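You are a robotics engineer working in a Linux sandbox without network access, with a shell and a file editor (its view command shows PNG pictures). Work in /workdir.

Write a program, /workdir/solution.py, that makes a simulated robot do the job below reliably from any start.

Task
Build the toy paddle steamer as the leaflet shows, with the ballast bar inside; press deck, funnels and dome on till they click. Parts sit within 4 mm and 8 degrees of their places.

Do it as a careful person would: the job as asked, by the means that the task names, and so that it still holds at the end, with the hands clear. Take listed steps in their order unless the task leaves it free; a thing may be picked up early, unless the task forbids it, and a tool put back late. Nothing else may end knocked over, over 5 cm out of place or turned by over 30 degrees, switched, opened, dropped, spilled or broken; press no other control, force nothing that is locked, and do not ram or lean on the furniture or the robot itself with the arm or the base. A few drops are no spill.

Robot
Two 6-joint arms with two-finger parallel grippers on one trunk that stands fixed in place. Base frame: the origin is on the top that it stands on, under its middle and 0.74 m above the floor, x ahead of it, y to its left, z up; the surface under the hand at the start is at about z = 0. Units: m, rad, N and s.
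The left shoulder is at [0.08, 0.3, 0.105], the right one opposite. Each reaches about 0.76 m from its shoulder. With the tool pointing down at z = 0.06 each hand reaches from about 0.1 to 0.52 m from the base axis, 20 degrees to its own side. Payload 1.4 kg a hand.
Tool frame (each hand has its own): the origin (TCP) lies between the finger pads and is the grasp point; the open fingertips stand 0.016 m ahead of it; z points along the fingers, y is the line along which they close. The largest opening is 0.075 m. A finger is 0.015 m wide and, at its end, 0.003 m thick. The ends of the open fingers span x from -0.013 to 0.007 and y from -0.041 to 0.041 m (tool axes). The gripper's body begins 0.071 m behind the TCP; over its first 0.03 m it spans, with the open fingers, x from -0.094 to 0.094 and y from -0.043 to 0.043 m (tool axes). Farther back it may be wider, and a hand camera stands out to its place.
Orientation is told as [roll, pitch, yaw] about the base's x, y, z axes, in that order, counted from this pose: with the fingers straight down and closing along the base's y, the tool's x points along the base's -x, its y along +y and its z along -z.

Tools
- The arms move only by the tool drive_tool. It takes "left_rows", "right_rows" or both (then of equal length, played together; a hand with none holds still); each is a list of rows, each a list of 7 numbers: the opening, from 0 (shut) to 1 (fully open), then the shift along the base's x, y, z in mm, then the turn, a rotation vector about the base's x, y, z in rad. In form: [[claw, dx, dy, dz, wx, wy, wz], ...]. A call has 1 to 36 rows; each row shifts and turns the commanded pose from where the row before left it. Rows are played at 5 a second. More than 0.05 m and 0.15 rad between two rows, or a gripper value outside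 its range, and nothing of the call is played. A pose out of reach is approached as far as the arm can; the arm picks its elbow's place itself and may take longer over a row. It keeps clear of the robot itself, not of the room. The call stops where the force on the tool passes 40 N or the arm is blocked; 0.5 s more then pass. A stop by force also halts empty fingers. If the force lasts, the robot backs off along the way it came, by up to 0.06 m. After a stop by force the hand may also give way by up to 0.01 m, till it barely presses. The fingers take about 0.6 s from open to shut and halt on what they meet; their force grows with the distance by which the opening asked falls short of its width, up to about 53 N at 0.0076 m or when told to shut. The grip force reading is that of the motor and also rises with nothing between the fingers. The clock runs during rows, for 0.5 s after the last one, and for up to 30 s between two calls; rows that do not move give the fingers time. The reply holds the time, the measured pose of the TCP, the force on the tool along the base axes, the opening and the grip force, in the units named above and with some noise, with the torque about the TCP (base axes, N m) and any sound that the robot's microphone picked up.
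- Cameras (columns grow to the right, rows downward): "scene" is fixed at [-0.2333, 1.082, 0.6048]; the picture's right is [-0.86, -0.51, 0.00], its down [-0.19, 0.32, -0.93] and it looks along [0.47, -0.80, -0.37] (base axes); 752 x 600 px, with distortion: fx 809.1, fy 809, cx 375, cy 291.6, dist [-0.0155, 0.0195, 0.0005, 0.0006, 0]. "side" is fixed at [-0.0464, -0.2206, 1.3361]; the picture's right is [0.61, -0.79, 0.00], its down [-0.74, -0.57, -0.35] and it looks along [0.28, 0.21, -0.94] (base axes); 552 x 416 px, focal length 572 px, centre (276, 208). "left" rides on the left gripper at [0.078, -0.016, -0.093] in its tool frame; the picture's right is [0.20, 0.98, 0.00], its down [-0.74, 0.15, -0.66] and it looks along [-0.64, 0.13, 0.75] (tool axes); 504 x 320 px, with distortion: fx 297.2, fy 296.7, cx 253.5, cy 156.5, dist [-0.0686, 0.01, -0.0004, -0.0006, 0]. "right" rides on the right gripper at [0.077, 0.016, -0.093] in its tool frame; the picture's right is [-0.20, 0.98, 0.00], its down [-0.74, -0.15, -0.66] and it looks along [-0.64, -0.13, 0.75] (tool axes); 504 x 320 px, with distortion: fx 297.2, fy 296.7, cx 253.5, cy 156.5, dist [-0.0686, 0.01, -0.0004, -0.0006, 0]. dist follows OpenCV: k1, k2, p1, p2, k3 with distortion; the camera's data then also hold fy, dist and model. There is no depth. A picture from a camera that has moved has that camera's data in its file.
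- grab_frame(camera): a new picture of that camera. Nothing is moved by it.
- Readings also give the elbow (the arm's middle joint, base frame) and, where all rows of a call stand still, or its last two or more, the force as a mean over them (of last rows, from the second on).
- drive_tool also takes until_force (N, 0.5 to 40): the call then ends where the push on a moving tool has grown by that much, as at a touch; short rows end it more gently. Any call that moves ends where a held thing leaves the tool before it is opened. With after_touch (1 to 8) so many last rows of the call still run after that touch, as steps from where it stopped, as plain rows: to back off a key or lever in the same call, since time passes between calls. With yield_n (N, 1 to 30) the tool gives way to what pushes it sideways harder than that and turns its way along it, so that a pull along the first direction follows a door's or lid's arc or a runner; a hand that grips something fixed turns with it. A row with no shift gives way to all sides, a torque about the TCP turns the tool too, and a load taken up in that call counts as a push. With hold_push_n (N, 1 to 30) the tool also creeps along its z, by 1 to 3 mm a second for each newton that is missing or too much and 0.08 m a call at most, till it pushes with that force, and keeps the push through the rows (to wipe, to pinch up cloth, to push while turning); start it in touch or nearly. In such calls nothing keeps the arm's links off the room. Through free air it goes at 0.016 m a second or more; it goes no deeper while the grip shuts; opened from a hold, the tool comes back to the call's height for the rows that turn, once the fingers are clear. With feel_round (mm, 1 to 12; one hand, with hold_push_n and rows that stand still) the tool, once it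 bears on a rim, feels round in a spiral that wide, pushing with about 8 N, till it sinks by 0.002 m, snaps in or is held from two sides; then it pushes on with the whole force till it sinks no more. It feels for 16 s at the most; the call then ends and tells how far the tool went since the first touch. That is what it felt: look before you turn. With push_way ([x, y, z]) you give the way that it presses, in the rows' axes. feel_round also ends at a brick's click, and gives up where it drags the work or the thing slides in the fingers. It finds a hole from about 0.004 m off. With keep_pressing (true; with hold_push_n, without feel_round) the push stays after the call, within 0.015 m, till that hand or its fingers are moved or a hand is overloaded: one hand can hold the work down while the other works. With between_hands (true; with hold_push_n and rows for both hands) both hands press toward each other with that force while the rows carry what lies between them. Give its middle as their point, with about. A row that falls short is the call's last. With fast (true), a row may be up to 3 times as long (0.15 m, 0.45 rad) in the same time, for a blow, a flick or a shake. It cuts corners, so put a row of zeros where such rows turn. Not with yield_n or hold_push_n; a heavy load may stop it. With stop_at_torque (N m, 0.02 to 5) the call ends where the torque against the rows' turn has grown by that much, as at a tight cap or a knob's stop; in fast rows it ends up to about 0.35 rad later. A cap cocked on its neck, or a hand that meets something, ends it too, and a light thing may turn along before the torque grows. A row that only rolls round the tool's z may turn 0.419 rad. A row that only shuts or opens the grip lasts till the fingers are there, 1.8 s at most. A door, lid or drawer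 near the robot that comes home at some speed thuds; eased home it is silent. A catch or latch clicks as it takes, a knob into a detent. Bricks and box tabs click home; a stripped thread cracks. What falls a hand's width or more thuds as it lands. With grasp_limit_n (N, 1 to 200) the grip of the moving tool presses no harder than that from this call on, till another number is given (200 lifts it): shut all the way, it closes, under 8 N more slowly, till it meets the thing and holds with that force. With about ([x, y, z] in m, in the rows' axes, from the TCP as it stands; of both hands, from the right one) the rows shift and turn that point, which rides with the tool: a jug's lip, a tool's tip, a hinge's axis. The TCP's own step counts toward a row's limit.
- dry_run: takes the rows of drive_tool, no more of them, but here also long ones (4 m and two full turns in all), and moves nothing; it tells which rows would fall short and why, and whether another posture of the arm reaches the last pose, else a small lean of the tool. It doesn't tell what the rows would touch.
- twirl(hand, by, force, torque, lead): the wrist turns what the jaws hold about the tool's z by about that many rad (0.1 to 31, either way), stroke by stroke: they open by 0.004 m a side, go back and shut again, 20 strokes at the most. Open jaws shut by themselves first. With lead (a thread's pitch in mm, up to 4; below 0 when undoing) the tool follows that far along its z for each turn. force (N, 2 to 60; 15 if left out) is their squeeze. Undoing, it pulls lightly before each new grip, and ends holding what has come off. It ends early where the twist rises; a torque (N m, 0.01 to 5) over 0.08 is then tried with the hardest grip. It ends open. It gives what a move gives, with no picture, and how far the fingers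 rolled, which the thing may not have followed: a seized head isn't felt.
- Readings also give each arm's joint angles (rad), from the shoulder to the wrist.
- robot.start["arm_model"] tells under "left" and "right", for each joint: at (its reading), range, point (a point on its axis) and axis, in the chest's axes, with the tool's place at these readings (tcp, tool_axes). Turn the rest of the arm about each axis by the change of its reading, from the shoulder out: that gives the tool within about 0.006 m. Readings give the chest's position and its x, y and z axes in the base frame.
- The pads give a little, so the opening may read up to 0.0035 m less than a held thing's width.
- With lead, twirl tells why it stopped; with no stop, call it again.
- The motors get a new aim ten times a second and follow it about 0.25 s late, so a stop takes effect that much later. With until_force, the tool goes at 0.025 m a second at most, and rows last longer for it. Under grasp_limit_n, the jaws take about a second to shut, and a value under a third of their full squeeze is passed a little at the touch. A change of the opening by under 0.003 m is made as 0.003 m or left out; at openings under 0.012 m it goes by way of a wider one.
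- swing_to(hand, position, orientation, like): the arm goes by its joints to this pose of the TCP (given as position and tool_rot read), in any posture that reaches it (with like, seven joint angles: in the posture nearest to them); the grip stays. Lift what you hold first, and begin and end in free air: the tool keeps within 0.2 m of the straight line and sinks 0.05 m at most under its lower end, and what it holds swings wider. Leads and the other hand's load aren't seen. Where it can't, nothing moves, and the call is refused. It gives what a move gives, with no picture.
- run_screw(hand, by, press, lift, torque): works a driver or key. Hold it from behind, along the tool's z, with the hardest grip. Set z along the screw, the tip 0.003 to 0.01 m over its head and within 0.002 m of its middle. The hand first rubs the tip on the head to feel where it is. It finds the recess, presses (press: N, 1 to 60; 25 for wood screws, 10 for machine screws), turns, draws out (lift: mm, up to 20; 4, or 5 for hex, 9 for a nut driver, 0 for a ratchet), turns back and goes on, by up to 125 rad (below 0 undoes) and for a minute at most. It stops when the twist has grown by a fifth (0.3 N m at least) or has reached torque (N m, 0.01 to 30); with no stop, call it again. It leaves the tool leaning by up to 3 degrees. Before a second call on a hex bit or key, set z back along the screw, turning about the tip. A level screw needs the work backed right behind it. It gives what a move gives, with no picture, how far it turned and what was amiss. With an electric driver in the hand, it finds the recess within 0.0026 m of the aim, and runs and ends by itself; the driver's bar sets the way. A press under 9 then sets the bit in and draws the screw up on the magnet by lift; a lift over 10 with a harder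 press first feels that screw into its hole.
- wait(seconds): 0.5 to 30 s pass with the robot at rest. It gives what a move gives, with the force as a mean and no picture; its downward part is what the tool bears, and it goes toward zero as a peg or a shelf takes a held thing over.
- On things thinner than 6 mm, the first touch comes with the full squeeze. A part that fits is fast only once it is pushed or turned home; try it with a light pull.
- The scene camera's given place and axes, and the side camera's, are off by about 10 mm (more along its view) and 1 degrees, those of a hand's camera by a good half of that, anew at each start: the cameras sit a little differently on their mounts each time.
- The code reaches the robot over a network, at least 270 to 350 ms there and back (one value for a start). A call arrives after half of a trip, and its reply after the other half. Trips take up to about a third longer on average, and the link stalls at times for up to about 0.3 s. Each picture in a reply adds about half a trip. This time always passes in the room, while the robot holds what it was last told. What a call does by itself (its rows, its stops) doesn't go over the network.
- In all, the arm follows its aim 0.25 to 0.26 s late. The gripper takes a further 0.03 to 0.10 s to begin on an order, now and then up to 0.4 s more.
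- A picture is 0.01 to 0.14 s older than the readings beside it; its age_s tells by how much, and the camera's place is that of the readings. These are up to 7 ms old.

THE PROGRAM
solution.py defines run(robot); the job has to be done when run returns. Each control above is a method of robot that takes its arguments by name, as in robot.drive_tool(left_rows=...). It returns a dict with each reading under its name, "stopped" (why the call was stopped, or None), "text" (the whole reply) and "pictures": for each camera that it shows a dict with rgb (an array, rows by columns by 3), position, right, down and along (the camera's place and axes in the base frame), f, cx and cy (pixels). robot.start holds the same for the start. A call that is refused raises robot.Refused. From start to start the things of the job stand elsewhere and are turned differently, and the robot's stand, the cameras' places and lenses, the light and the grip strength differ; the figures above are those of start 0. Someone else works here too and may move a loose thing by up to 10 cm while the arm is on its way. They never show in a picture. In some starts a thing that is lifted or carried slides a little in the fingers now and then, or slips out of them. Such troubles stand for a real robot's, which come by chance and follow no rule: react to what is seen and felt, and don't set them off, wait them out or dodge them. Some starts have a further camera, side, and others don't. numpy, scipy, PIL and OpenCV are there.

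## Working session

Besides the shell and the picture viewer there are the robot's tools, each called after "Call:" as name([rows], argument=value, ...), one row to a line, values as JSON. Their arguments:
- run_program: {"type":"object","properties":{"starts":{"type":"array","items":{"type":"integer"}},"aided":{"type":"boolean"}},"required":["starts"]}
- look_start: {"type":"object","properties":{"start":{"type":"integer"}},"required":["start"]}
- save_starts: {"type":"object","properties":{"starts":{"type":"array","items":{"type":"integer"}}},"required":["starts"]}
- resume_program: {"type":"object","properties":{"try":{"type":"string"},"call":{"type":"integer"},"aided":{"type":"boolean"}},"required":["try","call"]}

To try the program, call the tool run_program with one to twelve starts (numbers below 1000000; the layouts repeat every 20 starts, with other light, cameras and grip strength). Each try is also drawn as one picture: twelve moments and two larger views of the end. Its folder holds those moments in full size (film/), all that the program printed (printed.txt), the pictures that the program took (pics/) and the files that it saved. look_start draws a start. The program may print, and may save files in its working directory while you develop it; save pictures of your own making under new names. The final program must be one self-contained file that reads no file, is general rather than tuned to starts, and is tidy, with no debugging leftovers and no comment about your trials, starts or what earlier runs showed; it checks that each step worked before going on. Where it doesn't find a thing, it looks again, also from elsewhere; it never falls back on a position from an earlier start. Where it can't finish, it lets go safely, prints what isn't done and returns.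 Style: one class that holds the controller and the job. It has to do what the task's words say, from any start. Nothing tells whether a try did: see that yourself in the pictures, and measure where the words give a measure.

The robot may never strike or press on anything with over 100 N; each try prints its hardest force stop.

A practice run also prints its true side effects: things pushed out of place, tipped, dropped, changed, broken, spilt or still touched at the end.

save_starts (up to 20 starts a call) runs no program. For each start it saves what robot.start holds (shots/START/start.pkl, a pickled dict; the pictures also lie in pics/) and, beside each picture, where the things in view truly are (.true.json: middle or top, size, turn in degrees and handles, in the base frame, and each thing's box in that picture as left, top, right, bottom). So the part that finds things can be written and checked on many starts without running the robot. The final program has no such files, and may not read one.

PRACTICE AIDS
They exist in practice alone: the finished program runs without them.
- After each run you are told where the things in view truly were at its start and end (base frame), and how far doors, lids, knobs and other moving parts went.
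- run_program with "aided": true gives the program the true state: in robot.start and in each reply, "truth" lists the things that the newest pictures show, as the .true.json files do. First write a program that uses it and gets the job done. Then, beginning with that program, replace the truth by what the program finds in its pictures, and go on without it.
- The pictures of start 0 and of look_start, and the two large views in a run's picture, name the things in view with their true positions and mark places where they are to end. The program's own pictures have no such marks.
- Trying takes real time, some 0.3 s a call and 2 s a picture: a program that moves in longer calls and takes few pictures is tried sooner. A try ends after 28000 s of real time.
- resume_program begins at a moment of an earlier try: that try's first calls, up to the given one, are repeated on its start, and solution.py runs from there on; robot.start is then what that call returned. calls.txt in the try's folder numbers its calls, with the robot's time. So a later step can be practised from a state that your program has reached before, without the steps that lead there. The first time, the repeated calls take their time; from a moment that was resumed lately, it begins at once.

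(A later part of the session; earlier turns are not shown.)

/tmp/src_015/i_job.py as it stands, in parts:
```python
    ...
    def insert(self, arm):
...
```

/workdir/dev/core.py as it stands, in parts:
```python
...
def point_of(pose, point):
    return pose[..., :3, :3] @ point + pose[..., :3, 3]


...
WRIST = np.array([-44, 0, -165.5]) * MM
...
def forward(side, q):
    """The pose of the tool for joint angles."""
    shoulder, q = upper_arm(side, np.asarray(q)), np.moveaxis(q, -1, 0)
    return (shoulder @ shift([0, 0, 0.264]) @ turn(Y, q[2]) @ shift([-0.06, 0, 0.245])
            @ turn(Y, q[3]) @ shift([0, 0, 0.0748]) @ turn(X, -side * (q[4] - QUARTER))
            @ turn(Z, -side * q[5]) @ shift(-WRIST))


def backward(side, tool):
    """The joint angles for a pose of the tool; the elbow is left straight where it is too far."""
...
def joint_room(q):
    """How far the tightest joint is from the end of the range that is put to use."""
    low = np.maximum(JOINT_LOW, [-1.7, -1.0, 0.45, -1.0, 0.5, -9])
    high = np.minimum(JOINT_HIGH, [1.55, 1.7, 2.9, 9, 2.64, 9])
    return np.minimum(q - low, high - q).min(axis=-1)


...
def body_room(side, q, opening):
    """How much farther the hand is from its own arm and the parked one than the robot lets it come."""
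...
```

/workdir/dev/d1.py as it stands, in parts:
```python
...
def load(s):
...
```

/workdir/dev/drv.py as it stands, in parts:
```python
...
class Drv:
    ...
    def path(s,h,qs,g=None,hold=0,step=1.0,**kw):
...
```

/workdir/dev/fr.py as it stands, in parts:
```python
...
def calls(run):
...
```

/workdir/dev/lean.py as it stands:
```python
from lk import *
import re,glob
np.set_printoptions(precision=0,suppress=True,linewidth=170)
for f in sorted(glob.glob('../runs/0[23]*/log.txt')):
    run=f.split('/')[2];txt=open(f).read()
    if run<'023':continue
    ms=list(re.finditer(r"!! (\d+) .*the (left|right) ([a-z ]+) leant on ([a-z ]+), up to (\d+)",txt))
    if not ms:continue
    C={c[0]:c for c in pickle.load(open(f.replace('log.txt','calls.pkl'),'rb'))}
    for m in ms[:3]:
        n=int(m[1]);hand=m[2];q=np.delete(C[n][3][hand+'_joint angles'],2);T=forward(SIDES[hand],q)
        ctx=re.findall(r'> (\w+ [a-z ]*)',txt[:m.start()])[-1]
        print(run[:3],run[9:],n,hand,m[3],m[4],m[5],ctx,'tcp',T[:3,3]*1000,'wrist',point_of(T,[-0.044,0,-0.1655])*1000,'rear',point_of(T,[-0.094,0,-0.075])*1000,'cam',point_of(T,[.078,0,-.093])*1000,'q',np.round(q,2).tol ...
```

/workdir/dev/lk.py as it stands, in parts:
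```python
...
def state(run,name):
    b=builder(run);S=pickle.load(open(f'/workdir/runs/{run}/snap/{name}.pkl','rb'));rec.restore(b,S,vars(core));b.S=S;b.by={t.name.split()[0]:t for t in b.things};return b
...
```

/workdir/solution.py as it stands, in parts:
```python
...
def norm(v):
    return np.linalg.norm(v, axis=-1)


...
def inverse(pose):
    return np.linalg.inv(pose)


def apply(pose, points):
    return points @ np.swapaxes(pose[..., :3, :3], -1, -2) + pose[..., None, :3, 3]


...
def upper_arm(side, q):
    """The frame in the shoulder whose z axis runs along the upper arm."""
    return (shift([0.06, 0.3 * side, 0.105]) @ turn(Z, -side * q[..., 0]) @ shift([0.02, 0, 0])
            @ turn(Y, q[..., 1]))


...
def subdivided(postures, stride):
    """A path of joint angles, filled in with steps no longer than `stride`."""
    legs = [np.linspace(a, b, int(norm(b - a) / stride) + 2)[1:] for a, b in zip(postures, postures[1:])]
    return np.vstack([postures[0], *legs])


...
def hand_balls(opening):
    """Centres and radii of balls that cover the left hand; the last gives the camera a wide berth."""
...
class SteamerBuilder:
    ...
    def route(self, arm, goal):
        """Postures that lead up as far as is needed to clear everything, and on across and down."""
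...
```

View /workdir/v/m229.png

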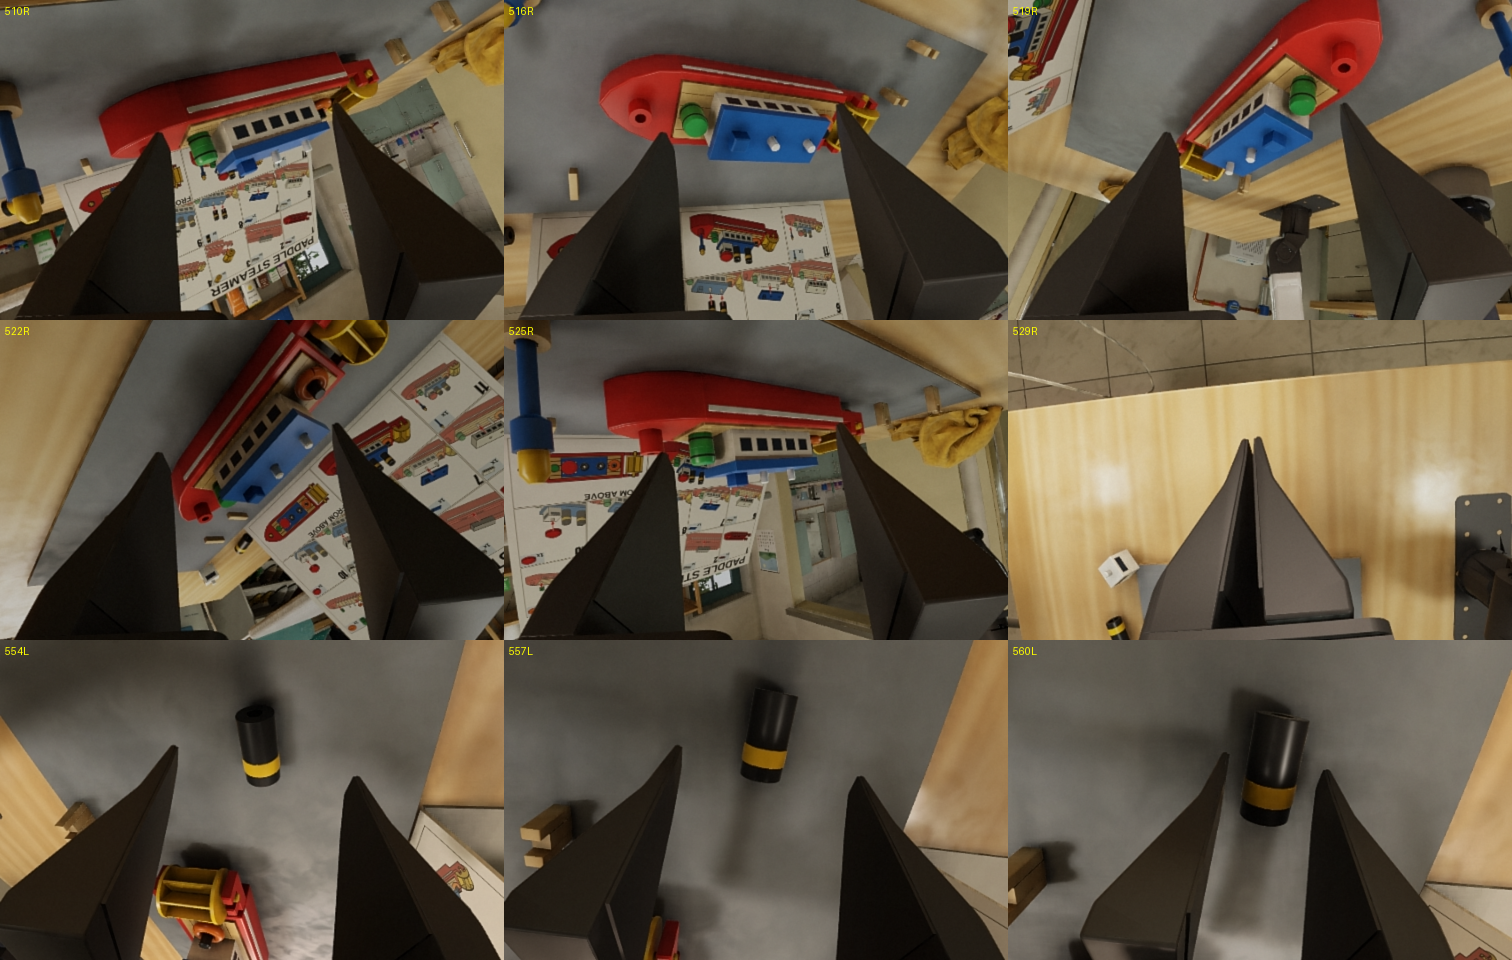

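```bash
cd /workdir/dev && export OMP_NUM_THREADS=1 && python lean.py 2>&1 | cut -c1-330 | tail -20; grep -h -i "leant" ../runs/031_start166/log.txt ../runs/031_start171/log.txt | cut -c1-400; diff <(cat src_031/[a-y]_*.py) core.py | head -80
```

```text
023 72 150 left forearm something 5 pick_up deck  tcp [482. 325.  62.] wrist [473. 250. 216.] rear [464. 220. 117.] cam [496. 382. 168.] q [0.12, 0.59, 1.35, 1.22, 1.77, -1.63] F [ 0. -1.  2.]
023 72 153 left forearm something 5 pick_up deck  tcp [481. 327.  63.] wrist [473. 249. 215.] rear [464. 220. 116.] cam [496. 381. 170.] q [0.12, 0.59, 1.35, 1.22, 1.79, -1.63] F [ 7. -1.  2.]
023 79 420 right forearm something 6 pick_up front funnel  tcp [382.  65.  41.] wrist [470.  -6. 170.] rear [490.  23.  72.] cam [337.  39. 151.] q [0.62, 1.08, 0.67, 1.4, 1.06, 0.83] F [3. 2. 0.]
025 92 146 left forearm something 4 pick_up deck  tcp [481. 328.  65.] wrist [474. 250. 217.] rear [464. 222. 118.] cam [496. 383. 172.] q [0.12, 0.6, 1.34, 1.24, 1.79, -1.63] F [ 1. -1. -1.]
025 92 149 left forearm something 5 pick_up deck  tcp [481. 327.  64.] wrist [474. 248. 216.] rear [464. 220. 117.] cam [496. 381. 172.] q [0.12, 0.6, 1.34, 1.24, 1.79, -1.63] F [ 1.  0. -0.]
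025 92 150 left forearm something 4 pick_up deck  tcp [481. 327.  64.] wrist [474. 248. 216.] rear [464. 220. 116.] cam [496. 381. 172.] q [0.13, 0.6, 1.34, 1.24, 1.79, -1.63] F [ 1. -1. -0.]
029 126 379 left upper arm something 6 carry left  tcp [331. 249. 157.] wrist [343. 361. 287.] rear [364. 361. 186.] cam [300. 226. 272.] q [-0.21, 0.09, 1.75, 1.38, 1.11, 0.97] F [-5. -2. -3.]
030 152 163 left forearm something 7 pick_up deck  tcp [480. 325.  59.] wrist [472. 252. 213.] rear [462. 220. 115.] cam [496. 383. 164.] q [0.12, 0.59, 1.36, 1.22, 1.76, -1.65] F [ 4. -2.  2.]
030 152 172 left forearm something 4 pick_up deck  tcp [481. 328.  61.] wrist [472. 251. 214.] rear [462. 222. 115.] cam [496. 383. 168.] q [0.12, 0.59, 1.36, 1.22, 1.78, -1.65] F [-2.  0. -2.]
031 166 306 left upper arm something 6 carry left  tcp [327. 249. 156.] wrist [340. 357. 288.] rear [360. 360. 186.] cam [297. 223. 270.] q [-0.2, 0.07, 1.76, 1.38, 1.13, 0.99] F [-5. -2. -3.]
031 171 432 right forearm something 5 pick_up rear funnel  tcp [389. -94.  38.] wrist [ 455. -170.  177.] rear [ 487. -149.   81.] cam [ 331. -109.  143.] q [0.32, 0.62, 1.46, 1.09, 1.15, 0.65] F [-8. -2.  2.]
031 171 433 right forearm something 6 pick_up rear funnel  tcp [388. -95.  37.] wrist [ 455. -170.  176.] rear [ 487. -149.   80.] cam [ 331. -109.  143.] q [0.32, 0.63, 1.46, 1.09, 1.15, 0.64] F [-8. -2.  3.]
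031 171 434 right forearm something 21 pick_up rear funnel  tcp [387. -94.  33.] wrist [ 456. -169.  171.] rear [ 486. -149.   74.] cam [ 331. -108.  140.] q [0.32, 0.64, 1.46, 1.09, 1.14, 0.65] F [ 2.  0. -0.]
   !! 306 None ['the left upper arm leant on something, up to 6 N']
   !! 432 None ['the right forearm leant on something, up to 5 N']
   !! 433 None ['the right forearm leant on something, up to 6 N']
   !! 434 stopped in row 6 (right hand): the arm was blocked; the commanded pose is now the measured one ['the right forearm leant on something, up to 21 N', 'stops so far: 1', 'stopped in row 6 (right hand): the arm was blocked; the commanded pose is now the measured one']
128a129
> WRIST = np.array([-44, 0, -165.5]) * MM
142c143
<             @ turn(Z, -side * q[5]) @ shift([0.044, 0, 0.1655]))
---
>             @ turn(Z, -side * q[5]) @ shift(-WRIST))
147c148
<     wrist = point_of(tool, [-0.044, 0, -0.1655]) - [0.06, 0.3 * side, 0.105]
---
>     wrist = point_of(tool, WRIST) - [0.06, 0.3 * side, 0.105]
189a191,196
> def motor_room(side, tools, surroundings):
>     """How near the motor that stands out from the wrist comes to anything."""
>     wrist = tools @ shift(WRIST) @ turn(Z, side * backward(side, tools)[..., 5])
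>     return surroundings.query(point_of(wrist, [-0.06, 0, 0]), distance_upper_bound=0.1)[0] - 0.04
> 
> 
1433c1440
<             usual = ((result.pose @ part.twins)[:, 2, :3] @ part.rests[:part.usual, 2, :3].T).max() > 0.7
---
>             usual = ramp(((result.pose @ part.twins)[:, 2, :3] @ part.rests[:part.usual, 2, :3].T).max(), 0.8, 1)
1445,1446c1452,1454
<             best = max(results, key=rank)
<             results.append(self.weigh(part, best.pose @ turned_over, best.deviations, views))
---
>             results.sort(key=rank)
>             for _ in range(2):
>                 results.append(self.weigh(part, results[-1].pose @ turned_over, results[-1].deviations, views))
1712c1720,1721
<         return np.minimum((near - radii).min(axis=-1), self.own_room(arm, tools, opening) + 0.008)
---
>         return np.min([(near - radii).min(axis=-1), motor_room(arm.side, tools, surroundings),
>                        self.own_room(arm, tools, opening) + 0.008], axis=0)
1791c1800
<                 room = np.sign(floor)
---
>                 room = np.minimum(np.sign(floor), motor_room(arm.side, tools[some], surroundings))
```

```bash
cd /workdir && sed -n 118,215p solution.py; cat runs/032_start212/pics/496_left.json; grep -n "camera" solution.py | head -20
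```

```text
OVERSHOOT = np.array([12, 0, 25, -20, 0, 0]) * 0.001          # how far a command may lie beyond its goal
SHOULDER, WIGGLE = np.eye(6)[1], 0.025 * np.eye(6)[5]
JOINT_SETS = [3, 4, 5], [1, 3, 4, 5], [0, 1, 3, 4, 5], [0, 1, 2, 3, 4, 5]     # the deftest first
PARKED = np.array([-0.6, -0.2, 1.5, 1.35, 1.57, 0.0])
LOOKOUTS = np.array([[-0.13, -0.13, 1.63, 1.48, 2.2, -1.85], [0.92, -0.34, 1.89, 1.43, 2.42, -1.81],
                     [0.14, -0.42, 1.94, 1.15, 0.84, 1.73], [-0.39, -0.37, 1.84, 1.3, 0.93, 1.95],
                     [-0.66, -0.09, 1.57, 1.39, 0.93, 1.77]])
FULL_OPENING = 0.075
FINGERS_DOWN = turn(Y, HALF)
PAD = np.array([-0.5, 0, 7.5]) * MM                       # the middle of the pads in the tool frame
TIP = np.array([-0.5, 0, 14.3]) * MM
WRIST = np.array([-44, 0, -165.5]) * MM


def upper_arm(side, q):
    """The frame in the shoulder whose z axis runs along the upper arm."""
    return (shift([0.06, 0.3 * side, 0.105]) @ turn(Z, -side * q[..., 0]) @ shift([0.02, 0, 0])
            @ turn(Y, q[..., 1]))


def forward(side, q):
    """The pose of the tool for joint angles."""
    shoulder, q = upper_arm(side, np.asarray(q)), np.moveaxis(q, -1, 0)
    return (shoulder @ shift([0, 0, 0.264]) @ turn(Y, q[2]) @ shift([-0.06, 0, 0.245])
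            @ turn(Y, q[3]) @ shift([0, 0, 0.0748]) @ turn(X, -side * (q[4] - QUARTER))
            @ turn(Z, -side * q[5]) @ shift(-WRIST))


def backward(side, tool):
    """The joint angles for a pose of the tool; the elbow is left straight where it is too far."""
    wrist = point_of(tool, WRIST) - [0.06, 0.3 * side, 0.105]
    heading = np.arctan2(wrist[..., 1], wrist[..., 0])
    hand = turn(Z, -heading) @ tool
    pitch = np.arctan2(hand[..., 0, 2], hand[..., 2, 2]) % (2 * np.pi)
    lean = -np.arcsin(np.clip(hand[..., 1, 2], -1, 1))
    roll = np.arctan2(hand[..., 1, 0], hand[..., 1, 1])
    out = norm(wrist[..., :2]) - 0.02 - 0.0748 * np.sin(pitch)
    up = wrist[..., 2] - 0.0748 * np.cos(pitch)
    upper, fore = 0.264, np.hypot(0.245, 0.06)
    bend = np.arccos(np.clip((out**2 + up**2 - upper**2 - fore**2) / (2 * upper * fore), -1, 1))
    shoulder = np.arctan2(out, up) - np.arctan2(fore * np.sin(bend), upper + fore * np.cos(bend))
    elbow = bend + np.arctan2(0.06, 0.245)
    return np.stack([-side * heading, shoulder, elbow, pitch - shoulder - elbow,
                     QUARTER - side * lean, -side * roll], axis=-1)


def joint_room(q):
    """How far the tightest joint is from the end of the range that is put to use."""
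    low = np.maximum(JOINT_LOW, [-1.7, -1.0, 0.45, -1.0, 0.5, -9])
    high = np.minimum(JOINT_HIGH, [1.55, 1.7, 2.9, 9, 2.64, 9])
    return np.minimum(q - low, high - q).min(axis=-1)


def fading(side, q, offset):
    """The share of an arm's offset along x that is lost where the joints have to turn far for it."""
    turns = norm(backward(side, shift([-MM, 0, 0]) @ forward(side, q)) - q) * abs(offset) / MM
    return 1 - 0.22 / np.maximum(turns, 0.22)


def body_room(side, q, opening):
    """How much farther the hand is from its own arm and the parked one than the robot lets it come."""
    def off_axis(points, length):
        return norm(points - np.clip(points[..., 2:], 0, length) * [0, 0, 1])

    centres, radii = [values[:-1] for values in hand_balls(opening)]
    placed, rooms = apply(forward(side, q), centres * [1, side, 1]), []
    for whose, angles, margin in [(side, q, 0.012), (-side, PARKED, 0.035)]:
        foot, arm = placed - [0.06, 0.3 * whose, 0], apply(inverse(upper_arm(whose, angles)), placed)
        rooms += [distances - radius - margin for distances, radius in
                  [(off_axis(foot, 0.06), 0.06), (norm(arm), 0.042), (off_axis(arm, 0.264), 0.03)]]
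    return (np.min(rooms, axis=0) - radii).min(axis=-1)


def motor_room(side, tools, surroundings):
    """How near the motor that stands out from the wrist comes to anything."""
    wrist = tools @ shift(WRIST) @ turn(Z, side * backward(side, tools)[..., 5])
    return surroundings.query(point_of(wrist, [-0.06, 0, 0]), distance_upper_bound=0.1)[0] - 0.04


def tool_jacobian(side, q):
    """How the tool centre point moves with each joint (3 x 6)."""
    places = forward(side, q[..., None, :] + 1e-5 * np.eye(7, 6, -1))[..., :3, 3]
    return np.swapaxes(places[..., 1:, :] - places[..., :1, :], -1, -2) / 1e-5


def push_lead(side, q, force):
    """How far the joints are to be commanded ahead for the tool to push down with that force."""
    return -force * tool_jacobian(side, q)[..., 2, :] / STIFFNESS


def friction(side, q):
    return FRICTION + np.abs(push_lead(side, q, DRAG))


def posture(side, tool):
    """Joint angles for a pose; where the wrist cannot turn so far, the position comes first."""
    q = backward(side, tool)
    for _ in range(6):
{"position": [0.3145, 0.0894, 0.2323], "right": [-0.9761, 0.1057, 0.1898], "down": [0.0812, 0.9878, -0.1326], "along": [-0.2016, -0.114, -0.9728], "f": 297.2, "cx": 253.5, "cy": 156.5, "fy": 296.7, "dist": [-0.0686, 0.01, -0.0004, -0.0006, 0], "model": "radial", "age_s": 0.052}1:"""Builds the toy paddle steamer with two arms and their hand cameras.
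4:hand cameras, and one Kalman filter holds both the poses of the parts and the errors of the
288:def read_camera(picture):
297:    """Centres and radii of balls that cover the left hand; the last gives the camera a wide berth."""
421:    """Both fingers as the hand camera sees them, in the tool frame."""
470:    sight: the highest slope (its sine) at which the camera should look while the part is put on
714:    """Where rays from the camera meet a list of (solid, pose): depth, paint, normal and which."""
732:    paint[(paint == STEEL) & (normal @ view.camera[2, :3] > 0.7)] = GREY
737:    """Points on the edges of a solid that the camera can see, `step` pixels apart."""
764:    brighter = np.where(painted, dark[1] - dark[2], (normal[2] - normal[1]) @ view.camera[2, :3])
867:    """Fits a solid to a picture, from an expected pose in the camera's frame and its covariance.
918:    key = side, np.argmax(np.abs((view.camera @ pose)[2, :3]))
922:        view = Record(**{**vars(view), "camera": view.camera @ pose @ inverse(facing)})
961:    shape, eye, to_camera = thing.shape, view.camera[:3, 3], inverse(view.camera)
964:    rays = rays_of(view, seeds) @ view.camera[:3, :3].T
977:                seen = to_camera @ shift(places[middle]) @ pose
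1027:    """The covariance that is left of even the best match, for a pose in the camera's frame."""
1117:        mount = inverse(tool) @ read_camera(self.robot.start["pictures"][hand])
1118:        arm.camera = frame(arm, mount, np.diag(CAMERA_OFFSET**2))
1140:        """The true pose of a thing, a camera or an arm's tool, as well as it is known."""
```

```bash
cd /workdir && export OMP_NUM_THREADS=1 && sed -n 108,118p solution.py && python - <<'E'
import json,sys
sys.path.insert(0,'dev')
from core import *
np.set_printoptions(precision=3,suppress=True,linewidth=170)
M=np.eye(4);M[:3,0]=[0.20,0.98,0];M[:3,1]=[-0.74,0.15,-0.66];M[:3,2]=[-0.64,0.13,0.75];M[:3,3]=[0.078,-0.016,-0.093]
u,_,v=np.linalg.svd(M[:3,:3]);M[:3,:3]=u@v
for n in [474,476,481,483,487,491,496,534,542,546]:
    d=json.load(open(f'runs/032_start212/pics/{n}_left.json'))
    C=np.eye(4);C[:3,0]=d['right'];C[:3,1]=d['down'];C[:3,2]=d['along'];C[:3,3]=d['position']
    T=C@np.linalg.inv(M);q=backward(1,T)
    print(n,'tcp',T[:3,3],'z',T[:3,2],'q',q,'jroom %.2f'%joint_room(q),'body %.4f'%body_room(1,q,0.018),'wrist',point_of(T,WRIST))
E
```

```text
# ---------------------------------------------------------------------------------------------

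SIDES = {"left": 1, "right": -1}
JOINT_LOW = np.array([-2.583, -1.535, 0.035, -1.535, 0.035, -2.059])
JOINT_HIGH = np.array([3.019, 2.059, 3.054, 1.535, 3.106, 2.059])
STIFFNESS = np.array([80, 80, 80, 10, 10, 10.0])              # N m / rad
FRICTION = np.array([7.5, 1, 16.5, 13.3, 11.6, 13]) * 0.001   # rad by which a joint trails its command
DRAG = np.array([0, 4.6, 0.3, 0.3, 0.6, 0])                   # friction from the arm's weight, as N on the tool
SAG = np.array([0, 0.85, 0.55, 0.1, 0.1, 0])                  # weight that is not made up for, as N on the tool
PULSE_GAIN = np.array([1.6, 0.9, 0.9, 1.75, 1.75, 1.75])      # a short pull for each rad that it is to turn
OVERSHOOT = np.array([12, 0, 25, -20, 0, 0]) * 0.001          # how far a command may lie beyond its goal
474 tcp [0.29  0.075 0.142] z [-0.147 -0.719 -0.679] q [0.288 0.018 2.084 0.946 0.751 1.644] jroom 0.25 body 0.1430 wrist [0.322 0.222 0.222]
476 tcp [0.288 0.073 0.132] z [-0.147 -0.719 -0.68 ] q [0.294 0.028 2.117 0.897 0.752 1.642] jroom 0.25 body 0.1414 wrist [0.321 0.221 0.212]
481 tcp [0.29  0.073 0.124] z [-0.185 -0.729 -0.659] q [0.283 0.078 2.113 0.912 0.721 1.64 ] jroom 0.22 body 0.1413 wrist [0.327 0.222 0.2  ]
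483 tcp [0.289 0.074 0.132] z [-0.167 -0.734 -0.659] q [0.283 0.05  2.11  0.915 0.721 1.642] jroom 0.22 body 0.1415 wrist [0.324 0.223 0.208]
487 tcp [0.289 0.075 0.132] z [-0.14  -0.73  -0.669] q [0.284 0.026 2.127 0.884 0.738 1.636] jroom 0.24 body 0.1408 wrist [0.321 0.224 0.21 ]
491 tcp [0.29  0.074 0.12 ] z [-0.17  -0.726 -0.666] q [0.282 0.07  2.13  0.883 0.73  1.636] jroom 0.23 body 0.1405 wrist [0.325 0.223 0.198]
496 tcp [0.29  0.074 0.113] z [-0.205 -0.735 -0.646] q [0.275 0.115 2.128 0.894 0.702 1.627] jroom 0.20 body 0.1403 wrist [0.329 0.224 0.187]
534 tcp [0.274 0.058 0.147] z [ 0.679  0.329 -0.656] q [ 1.327  0.291  1.769  1.314  2.402 -1.138] jroom 0.22 body 0.1492 wrist [ 0.138 -0.013  0.223]
542 tcp [0.276 0.058 0.123] z [ 0.673  0.364 -0.644] q [ 1.323  0.353  1.801  1.27   2.406 -1.139] jroom 0.23 body 0.1465 wrist [ 0.14  -0.018  0.196]
546 tcp [0.276 0.058 0.119] z [ 0.686  0.385 -0.618] q [ 1.33   0.383  1.802  1.284  2.431 -1.137] jroom 0.21 body 0.1442 wrist [ 0.139 -0.02   0.187]
```

```bash
cd /workdir/dev && export OMP_NUM_THREADS=1 && cat lk.py | head -30; grep -n -B25 -A4 "!! 306" ../runs/031_start166/log.txt | cut -c1-220; ls ../runs/031_start166 ../runs/031_start166/snap | head -30; python - <<'E'
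from lk import *
np.set_printoptions(precision=3,suppress=True,linewidth=170)
C={c[0]:c for c in pickle.load(open('../runs/031_start166/calls.pkl','rb'))}
for n in range(301,308):
    c=C[n]; r=c[3]
    if 'left_joint angles' in r:
        q=np.delete(r['left_joint angles'],2);T=forward(1,q)
        print(n,c[1],len(c[2].get('left_rows',[])),q,T[:3,3],T[:3,2],r['left_width'],r['left_force'])
print(np.array(C[306][2]['left_rows']))
print(C[306][3]['text'])
E
```

```text
"""replay a recorded look: lk.py run n [n...]"""
import os,sys,pickle,time,glob,rec,core
from viz import *
from core import *
_B={}
_p=core.prepare
def _prep(pic,grey):
    v=_p(pic,grey);K=np.array([[v.focal[0],0,v.middle[0]],[0,v.focal[1],v.middle[1]],[0,0,1]])
    if not os.environ.get('NORGB'):v.rgb=np.float32(cv2.undistort(np.float32(pic['rgb']/grey),K,np.array(pic.get('dist',[0]*5),float)))
    return v
core.prepare=_prep
def builder(run):
    if run not in _B:
        S=pickle.load(open(f'/workdir/runs/{run}/snap/start.pkl','rb')) if glob.glob(f'/workdir/runs/{run}/snap/start.pkl') else pickle.load(open('/workdir/shots/0/start.pkl','rb'))
        _B.clear();_B[run]=SteamerBuilder(Record(start=S,Refused=KeyError))
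    return _B[run]
def state(run,name):
    b=builder(run);S=pickle.load(open(f'/workdir/runs/{run}/snap/{name}.pkl','rb'));rec.restore(b,S,vars(core));b.S=S;b.by={t.name.split()[0]:t for t in b.things};return b
def raw(run,n):
    b=state(run,f'look_{n}');S=b.S;arm=b.arms[S['hand']=='right']
    arm.q=backward(arm.side,read_camera(S['pic'])@inverse(arm.camera.local));return b,b.new_view(arm,S['pic'])
def look(run,n):
    b=state(run,f'look_{n}');S=b.S
    b.robot.grab_frame=lambda camera:dict(pictures={camera:S['pic']})
    v=b.look(b.arms[S['hand']=='right'],{t.name:t for t in b.things}.get(S['skip']));return b,v
def told(b): return ' '.join('%s%s:%.2f/%.0f/%d'%('' if t.seen else '!',t.name.split()[-1][:6],t.fit.share,t.fit.surprise,t.fit.length) for t in b.things if t.seen is not None)
if __name__=='__main__':
    ims=[];run=None
    for a in sys.argv[1:]:
        if 'start' in a:run=a;continue
238-  look right #280 hull:0.73/1/431 deck:0.76/12/201 barrel:0.84/1/91 roof:0.94/0/22 funnel:0.90/0/26 | inhand [ 0.7  0.  -0. ] [1.6 9.  0. ] off [-0.3 -0.4  1.1] 53
239-  foot_error barrel #280 [-0.1 -1.   1.7] turn [-49.2 -20.5  -4.3] truth [292. -85.  62.] y-90 t2 est-true [-2.6 -0.4  0. ]
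240- > let_go right #280 t=592
241-  set_opening right 0.0296 #282 F[-0.6 -0.2 -0.1] w29.7 g0
242-  glide right #283 miss [-1.4 -1.7  0.3 -0.2  2.2  0.6] F[ 0.2 -1.5 -3.2] w29.7
243-  look right #284 hull:0.76/4/289 deck:0.82/6/174 barrel:0.76/1/84 funnel:0.94/1/49 mast:0.92/0/32
244-  look right #287 hull:0.80/1/296 wheel:0.56/0/26 deck:0.82/1/173 lifebu:0.71/0/12 barrel:0.72/2/82 funnel:0.82/2/74
245- inspect barrel right #287x4 None off [-0.1 -0.2  0.3] 12 [289.2 -85.6  61.1] y-90 t1 truth [292. -85.  62.] y-90 t0 est-true [-2.8 -0.6 -0.9]
246-> mount cabin #287 t=604
247- > locate cabin #287 t=604
248-   look right cabin #290 
249-   look right cabin #293 
250-   recognise cabin #293 0.95:280t@147,294 0.93:200t@148,294 0.36:-21t@145,275 0.31:-22t@141,300
251-  examine cabin #293x6 True [145.1 295.2  21.3] y99 t11 truth [148. 295.  20.] y99 t11 est-true [-2.9  0.2  1.3]
252-  plan cabin #295x2 left cost 10.19 w48 tilt 28 stop (array([362. , 250. ,   9.1]), np.float64(1.0))
253- plan cabin #295x2 left cost 10.19 w48 tilt 28 stop (array([362. , 250. ,   9.1]), np.float64(1.0)) [2s]
254- > pick_up cabin #295 t=622
255-  look left #297 cabin:0.99/1/146
256-  glide left #298 miss [ 0.1  0.  -0.3 -2.8 -6.3 -3.5] F[-3.6  4.1  0.3] w59.1
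257-  glide left #299 miss [-1.3 -0.1 -0.5 -5.5 -5.  -9.5] F[-1.1 -1.8  1.9] w59.1
258-  look left #300 cabin:0.98/4/207
259-  line_up left 0.001 #303x3 miss [  0.1  -0.7  -0.   -0.5  -0.2 -11.1]
260-  set_opening left 0 #304 F[ 0.4 -1.9 -0.1] w45.6 g46
261-  glide left #305 miss [  1.7   0.    0.6 -79.9 -65.3   1. ] F[ 3.2 -2.4  0.1] w45.6
262- > carry left #305 t=645
263:   !! 306 None ['the left upper arm leant on something, up to 6 N']
264- > set_down left #307 t=657
265-  look left #308 !cabin:0.80/61/197 | inhand [-0.  0. -0.] [0. 0. 0.] off [-267.4   71.4  -24.6] 13
266-  glide left #309 miss [-1.1 -0.  -1.3  7.   3.7 -1.9] F[-0.1  1.6  1.4] w45.6
267-  sink left #311x2 False left 35.1 F[-5.3  0.7  7. ] w45.6
../runs/031_start166:
calls.pkl
calls.txt
film
film.png
log.txt
pics
printed.txt
snap
solution.py

../runs/031_start166/snap:
carry_119.pkl
carry_165.pkl
carry_216.pkl
carry_263.pkl
carry_305.pkl
carry_331.pkl
carry_378.pkl
carry_494.pkl
carry_565.pkl
carry_593.pkl
carry_654.pkl
carry_701.pkl
carry_73.pkl
carry_742.pkl
let_go_141.pkl
let_go_187.pkl
let_go_236.pkl
let_go_280.pkl
301 drive_tool 5 [ 0.817  0.131  2.276  1.306  1.801 -0.517] [0.176 0.263 0.052] [-0.194  0.54  -0.819] 0.0591 [-1.5, 0.4, 1.9]
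302 drive_tool 4 [ 0.817  0.136  2.278  1.307  1.801 -0.518] [0.175 0.264 0.051] [-0.198  0.545 -0.815] 0.0591 [0.5, -2.1, -1.9]
303 drive_tool 4 [ 0.819  0.136  2.278  1.309  1.803 -0.518] [0.175 0.264 0.052] [-0.197  0.548 -0.813] 0.0591 [-0.7, -1.1, 0.7]
304 drive_tool 2 [ 0.817  0.136  2.278  1.311  1.806 -0.518] [0.175 0.265 0.052] [-0.197  0.55  -0.812] 0.0456 [0.4, -1.9, -0.1]
305 drive_tool 20 [ 0.806 -0.066  2.178  1.508  1.803 -0.531] [0.175 0.267 0.106] [-0.144  0.483 -0.864] 0.0456 [3.2, -2.4, 0.1]
306 drive_tool 36 [-0.201  0.07   1.765  1.377  1.131  0.99 ] [0.327 0.249 0.156] [ 0.023 -0.43  -0.903] 0.0456 [-4.9, -2.1, -3.3]
307 drive_tool 12 [-0.349  0.278  2.028  0.942  1.021  1.227] [0.364 0.281 0.047] [ 0.094 -0.522 -0.848] 0.0456 [-1.2, 0.7, 1.9]
[[ 0.     2.2   -2.2    7.4   -0.068 -0.065 -0.   ]
 [ 0.     1.6   -1.7    8.1   -0.068 -0.065 -0.   ]
 [ 0.     1.    -1.     8.6   -0.068 -0.065 -0.   ]
 [ 0.     0.6    0.1    7.3   -0.055 -0.052 -0.   ]
 [ 0.     0.1    0.7    7.5   -0.055 -0.052 -0.001]
 [ 0.    -0.3    1.1    7.6   -0.054 -0.053 -0.001]
 [ 0.     0.2   -0.2   11.    -0.068 -0.066 -0.   ]
 [ 0.    -0.7    0.8   11.4   -0.068 -0.066 -0.   ]
 [ 0.    -0.2   -3.    -1.5   -0.027  0.023  0.084]
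 [ 0.     0.1   -3.3   -1.4   -0.027  0.023  0.085]
 [ 0.     0.5   -3.3   -1.3   -0.027  0.022  0.085]
 [ 0.     1.    -3.6   -1.3   -0.026  0.022  0.086]
 [ 0.     1.4   -3.6   -1.1   -0.026  0.022  0.086]
 [ 0.     1.9   -3.7   -1.1   -0.025  0.022  0.087]
 [ 0.     2.3   -3.7   -0.9   -0.025  0.022  0.087]
 [ 0.     2.9   -3.7   -0.9   -0.025  0.022  0.088]
 [ 0.     3.4   -3.6   -0.8   -0.024  0.022  0.088]
 [ 0.     3.9   -3.5   -0.7   -0.024  0.023  0.088]
 [ 0.     4.5   -3.4   -0.7   -0.024  0.023  0.089]
 [ 0.     5.    -3.1   -0.5   -0.024  0.023  0.089]
 [ 0.     5.6   -2.8   -0.5   -0.024  0.023  0.089]
 [ 0.     6.    -2.5   -0.4   -0.024  0.024  0.089]
 [ 0.     6.6   -2.2   -0.4   -0.024  0.024  0.089]
 [ 0.     7.1   -1.7   -0.3   -0.024  0.024  0.089]
 [ 0.     7.5   -1.2   -0.3   -0.024  0.025  0.089]
 [ 0.     8.    -0.7   -0.2   -0.024  0.025  0.089]
 [ 0.     8.5   -0.1   -0.3   -0.024  0.026  0.089]
 [ 0.     8.7    0.5   -0.2   -0.024  0.026  0.089]
 [ 0.     9.2    1.2   -0.3   -0.025  0.026  0.089]
 [ 0.     9.4    1.9   -0.2   -0.025  0.027  0.089]
 [ 0.     9.6    2.6   -0.3   -0.026  0.027  0.089]
 [ 0.     9.8    3.4   -0.4   -0.026  0.028  0.088]
 [ 0.    10.     4.3   -0.4   -0.027  0.028  0.088]
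 [ 0.    10.     5.    -0.5   -0.027  0.028  0.088]
 [ 0.    10.     5.9   -0.6   -0.028  0.029  0.087]
 [ 0.     9.9    6.7   -0.7   -0.029  0.029  0.087]]Traceback (most recent call last):
  File "<stdin>", line 10, in <module>
KeyError: 'text'
```

```bash
cd /workdir/dev && export OMP_NUM_THREADS=1 && sed -n 210,225p ../solution.py; sed -n 294,313p ../solution.py; python - <<'E'
from lk import *
np.set_printoptions(precision=3,suppress=True,linewidth=190)
b=state('031_start166','carry_305');arm=b.arms[0];part=arm.load
C={c[0]:c for c in pickle.load(open('../runs/031_start166/calls.pkl','rb'))}
goal=np.delete(C[307][3]['left_joint angles'],2)
up,on=b.route(arm,goal)
def off_axis(points, length):
    return norm(points - np.clip(points[..., 2:], 0, length) * [0, 0, 1])
for q in subdivided([np.delete(C[304][3]['left_joint angles'],2),arm.q,*up,*on],0.12):
    T=forward(1,q);P=apply(T@arm.hold,part.shape.points);A=apply(inverse(upper_arm(1,q)),P)
    cs,rs=hand_balls(0.046);H=apply(inverse(upper_arm(1,q)),apply(T,cs));d=off_axis(H,0.264)-rs
    print(q,T[:3,3],'load-upper %.3f'%off_axis(A,0.264).min(),A[off_axis(A,0.264).argmin()],'hand %.3f #%d'%(d[:-1].min(),d[:-1].argmin()),'cam %.3f'%(d[-1]+rs[-1]),H[-1],'room %.3f'%body_room(1,q,0.046))
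E
```

```text
def posture(side, tool):
    """Joint angles for a pose; where the wrist cannot turn so far, the position comes first."""
    q = backward(side, tool)
    for _ in range(6):
        q = q.clip(JOINT_LOW + 0.025, JOINT_HIGH - 0.025)
        miss = tool[:3, 3] - forward(side, q)[:3, 3]
        if norm(miss) < 0.00005:
            break
        slopes = tool_jacobian(side, q)[:, :3]
        q[:3] += np.linalg.solve(slopes.T @ slopes + 0.0005 * np.eye(3), slopes.T @ miss)
    return q.clip(JOINT_LOW, JOINT_HIGH)


def dipped(side, q, depth):

@lru_cache(maxsize=64)
def hand_balls(opening):
    """Centres and radii of balls that cover the left hand; the last gives the camera a wide berth."""
    balls = []
    for z, thickness, margin, count in [(12.2, 2.7, 0, 4), (8.5, 3.4, 0, 4), (4, 4.2, 0, 5),
                                        (-2, 5.3, 0, 5), (-9, 6.6, 0.5, 5), (-18, 9.4, 1, 5),
                                        (-30, 14.4, 1.5, 5), (-45, 20.6, 2, 4), (-62, 27, 2, 4)]:
        radius = thickness / 2
        rear = -6.8 - 0.89 * (13.5 - z)
        for x in np.linspace(rear + radius, 5.9 - radius, count):
            y = opening / 2 / MM + radius + margin
            balls += [(x, side * y, z, radius + margin) for side in (1, -1)]
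    balls += [(-81, side * (opening / 2 / MM + 14), -62, 15) for side in (1, -1)]
    balls += [(x, y, -88, 24) for x in (-76, -44, -12) for y in (-25, 0, 25)]
    balls += [(-44, 0, -125, 42), (-44, 0, -195, 65), (35, 0, -115, 20), (78, -16, -93, 15), (78, 0, -100, 36)]
    balls = np.array(balls) * MM
    return balls[:, :3], balls[:, 3]


[ 0.817  0.136  2.278  1.311  1.806 -0.518] [0.175 0.265 0.052] load-upper 0.089 [ 0.049  0.061 -0.042] hand 0.074 #96 cam 0.106 [0.076 0.074 0.084] room 0.020
[ 0.813  0.069  2.245  1.377  1.805 -0.522] [0.177 0.264 0.07 ] load-upper 0.082 [ 0.048  0.06  -0.028] hand 0.076 #96 cam 0.108 [0.078 0.074 0.097] room 0.022
[ 0.809  0.001  2.211  1.443  1.805 -0.527] [0.176 0.265 0.088] load-upper 0.077 [ 0.047  0.059 -0.015] hand 0.077 #96 cam 0.109 [0.079 0.075 0.109] room 0.024
[ 0.805 -0.066  2.178  1.509  1.804 -0.531] [0.175 0.267 0.107] load-upper 0.074 [ 0.046  0.058 -0.001] hand 0.075 #7 cam 0.111 [0.081 0.075 0.122] room 0.021
[ 0.805 -0.148  2.174  1.509  1.804 -0.531] [0.175 0.266 0.114] load-upper 0.075 [ 0.047  0.058 -0.001] hand 0.076 #7 cam 0.111 [0.082 0.075 0.122] room 0.022
[ 0.805 -0.23   2.169  1.51   1.804 -0.532] [0.175 0.267 0.121] load-upper 0.076 [ 0.047  0.059 -0.   ] hand 0.077 #7 cam 0.112 [0.082 0.075 0.123] room 0.023
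[ 0.805 -0.312  2.165  1.51   1.804 -0.532] [0.175 0.267 0.129] load-upper 0.076 [0.048 0.059 0.   ] hand 0.077 #7 cam 0.112 [0.083 0.075 0.123] room 0.023
[ 0.805 -0.41   2.149  1.51   1.804 -0.532] [0.175 0.267 0.14 ] load-upper 0.079 [0.049 0.062 0.001] hand 0.081 #7 cam 0.114 [0.085 0.075 0.124] room 0.027
[ 0.804 -0.508  2.133  1.51   1.804 -0.532] [0.175 0.267 0.151] load-upper 0.082 [0.052 0.063 0.002] hand 0.084 #96 cam 0.115 [0.087 0.075 0.126] room 0.031
[ 0.804 -0.578  2.109  1.51   1.804 -0.533] [0.175 0.267 0.162] load-upper 0.086 [0.052 0.068 0.004] hand 0.086 #96 cam 0.118 [0.091 0.075 0.128] room 0.036
[ 0.804 -0.647  2.085  1.51   1.804 -0.533] [0.175 0.268 0.174] load-upper 0.089 [0.058 0.068 0.005] hand 0.089 #96 cam 0.120 [0.094 0.075 0.13 ] room 0.042
[ 0.749 -0.609  2.068  1.503  1.767 -0.449] [0.174 0.264 0.172] load-upper 0.079 [0.045 0.065 0.001] hand 0.080 #96 cam 0.111 [0.09  0.065 0.129] room 0.038
[ 0.694 -0.57   2.051  1.496  1.73  -0.365] [0.175 0.259 0.17 ] load-upper 0.067 [ 0.032  0.059 -0.004] hand 0.074 #96 cam 0.103 [0.088 0.053 0.127] room 0.032
[ 0.639 -0.532  2.034  1.489  1.693 -0.282] [0.176 0.254 0.168] load-upper 0.053 [ 0.021  0.048 -0.008] hand 0.069 #96 cam 0.096 [0.087 0.042 0.126] room 0.027
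[ 0.584 -0.493  2.017  1.482  1.655 -0.198] [0.178 0.249 0.166] load-upper 0.040 [ 0.025  0.029 -0.012] hand 0.067 #96 cam 0.091 [0.087 0.029 0.125] room 0.025
[ 0.529 -0.454  2.     1.475  1.618 -0.114] [0.181 0.244 0.165] load-upper 0.035 [ 0.03   0.01  -0.014] hand 0.068 #96 cam 0.089 [0.088 0.017 0.124] room 0.026
[ 0.474 -0.416  1.983  1.468  1.581 -0.03 ] [0.186 0.239 0.164] load-upper 0.040 [ 0.038 -0.001 -0.014] hand 0.073 #96 cam 0.090 [0.09  0.004 0.124] room 0.031
[ 0.419 -0.377  1.965  1.461  1.543  0.053] [0.192 0.234 0.163] load-upper 0.046 [ 0.045  0.001 -0.01 ] hand 0.080 #96 cam 0.093 [ 0.093 -0.008  0.125] room 0.038
[ 0.364 -0.339  1.948  1.453  1.506  0.137] [0.199 0.229 0.162] load-upper 0.051 [ 0.05  -0.001 -0.007] hand 0.090 #96 cam 0.100 [ 0.097 -0.021  0.126] room 0.048
[ 0.309 -0.3    1.931  1.446  1.469  0.221] [0.207 0.225 0.162] load-upper 0.060 [ 0.056 -0.019 -0.006] hand 0.101 #96 cam 0.108 [ 0.103 -0.033  0.128] room 0.059
[ 0.254 -0.262  1.914  1.439  1.431  0.304] [0.216 0.222 0.161] load-upper 0.074 [ 0.063 -0.038 -0.004] hand 0.113 #96 cam 0.118 [ 0.109 -0.045  0.131] room 0.071
[ 0.199 -0.223  1.897  1.432  1.394  0.388] [0.227 0.22  0.161] load-upper 0.091 [ 0.072 -0.056 -0.001] hand 0.126 #96 cam 0.129 [ 0.116 -0.057  0.135] room 0.084
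[ 0.144 -0.185  1.88   1.425  1.357  0.472] [0.238 0.219 0.161] load-upper 0.110 [ 0.081 -0.074  0.004] hand 0.140 #96 cam 0.141 [ 0.124 -0.068  0.139] room 0.098
[ 0.089 -0.146  1.862  1.418  1.319  0.556] [0.25  0.219 0.16 ] load-upper 0.129 [ 0.092 -0.09   0.001] hand 0.154 #96 cam 0.154 [ 0.132 -0.079  0.144] room 0.112
[ 0.034 -0.108  1.845  1.411  1.282  0.639] [0.264 0.221 0.16 ] load-upper 0.149 [ 0.105 -0.105 -0.002] hand 0.166 #80 cam 0.167 [ 0.141 -0.088  0.15 ] room 0.124
[-0.021 -0.069  1.828  1.404  1.245  0.723] [0.278 0.224 0.16 ] load-upper 0.168 [ 0.117 -0.12  -0.002] hand 0.171 #80 cam 0.180 [ 0.151 -0.097  0.157] room 0.129
[-0.075 -0.031  1.811  1.397  1.207  0.807] [0.292 0.229 0.16 ] load-upper 0.187 [ 0.133 -0.132  0.014] hand 0.176 #80 cam 0.193 [ 0.161 -0.106  0.165] room 0.134
[-0.13   0.008  1.794  1.39   1.17   0.891] [0.307 0.235 0.159] load-upper 0.205 [ 0.155 -0.134  0.039] hand 0.182 #80 cam 0.205 [ 0.171 -0.113  0.174] room 0.140
[-0.185  0.047  1.777  1.383  1.133  0.974] [0.321 0.244 0.158] load-upper 0.220 [ 0.177 -0.131  0.052] hand 0.187 #94 cam 0.218 [ 0.182 -0.119  0.183] room 0.145
[-0.24   0.085  1.759  1.376  1.096  1.058] [0.336 0.255 0.157] load-upper 0.233 [ 0.199 -0.122  0.073] hand 0.188 #94 cam 0.229 [ 0.193 -0.124  0.192] room 0.146
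[-0.295  0.124  1.742  1.369  1.058  1.142] [0.35  0.267 0.156] load-upper 0.245 [ 0.218 -0.112  0.085] hand 0.189 #94 cam 0.241 [ 0.203 -0.129  0.202] room 0.147
[-0.35   0.162  1.725  1.362  1.021  1.225] [0.363 0.281 0.155] load-upper 0.254 [ 0.23  -0.106  0.095] hand 0.190 #94 cam 0.251 [ 0.214 -0.132  0.213] room 0.148
[-0.35   0.172  1.785  1.292  1.021  1.226] [0.364 0.281 0.137] load-upper 0.256 [ 0.233 -0.106  0.08 ] hand 0.191 #94 cam 0.253 [ 0.216 -0.132  0.197] room 0.149
[-0.35   0.182  1.845  1.222  1.021  1.226] [0.364 0.281 0.119] load-upper 0.258 [ 0.235 -0.106  0.064] hand 0.191 #94 cam 0.253 [ 0.216 -0.132  0.182] room 0.149
[-0.35   0.202  1.895  1.152  1.021  1.226] [0.364 0.281 0.101] load-upper 0.261 [ 0.238 -0.106  0.051] hand 0.192 #94 cam 0.254 [ 0.217 -0.132  0.169] room 0.150
[-0.349  0.221  1.945  1.082  1.021  1.226] [0.364 0.281 0.083] load-upper 0.263 [ 0.24  -0.106  0.038] hand 0.191 #94 cam 0.254 [ 0.217 -0.132  0.155] room 0.149
[-0.349  0.249  1.987  1.012  1.021  1.227] [0.364 0.281 0.065] load-upper 0.266 [ 0.244 -0.106  0.028] hand 0.191 #94 cam 0.255 [ 0.218 -0.132  0.144] room 0.149
[-0.349  0.278  2.028  0.942  1.021  1.227] [0.364 0.281 0.047] load-upper 0.270 [ 0.248 -0.106  0.018] hand 0.190 #94 cam 0.255 [ 0.218 -0.132  0.133] room 0.148
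```

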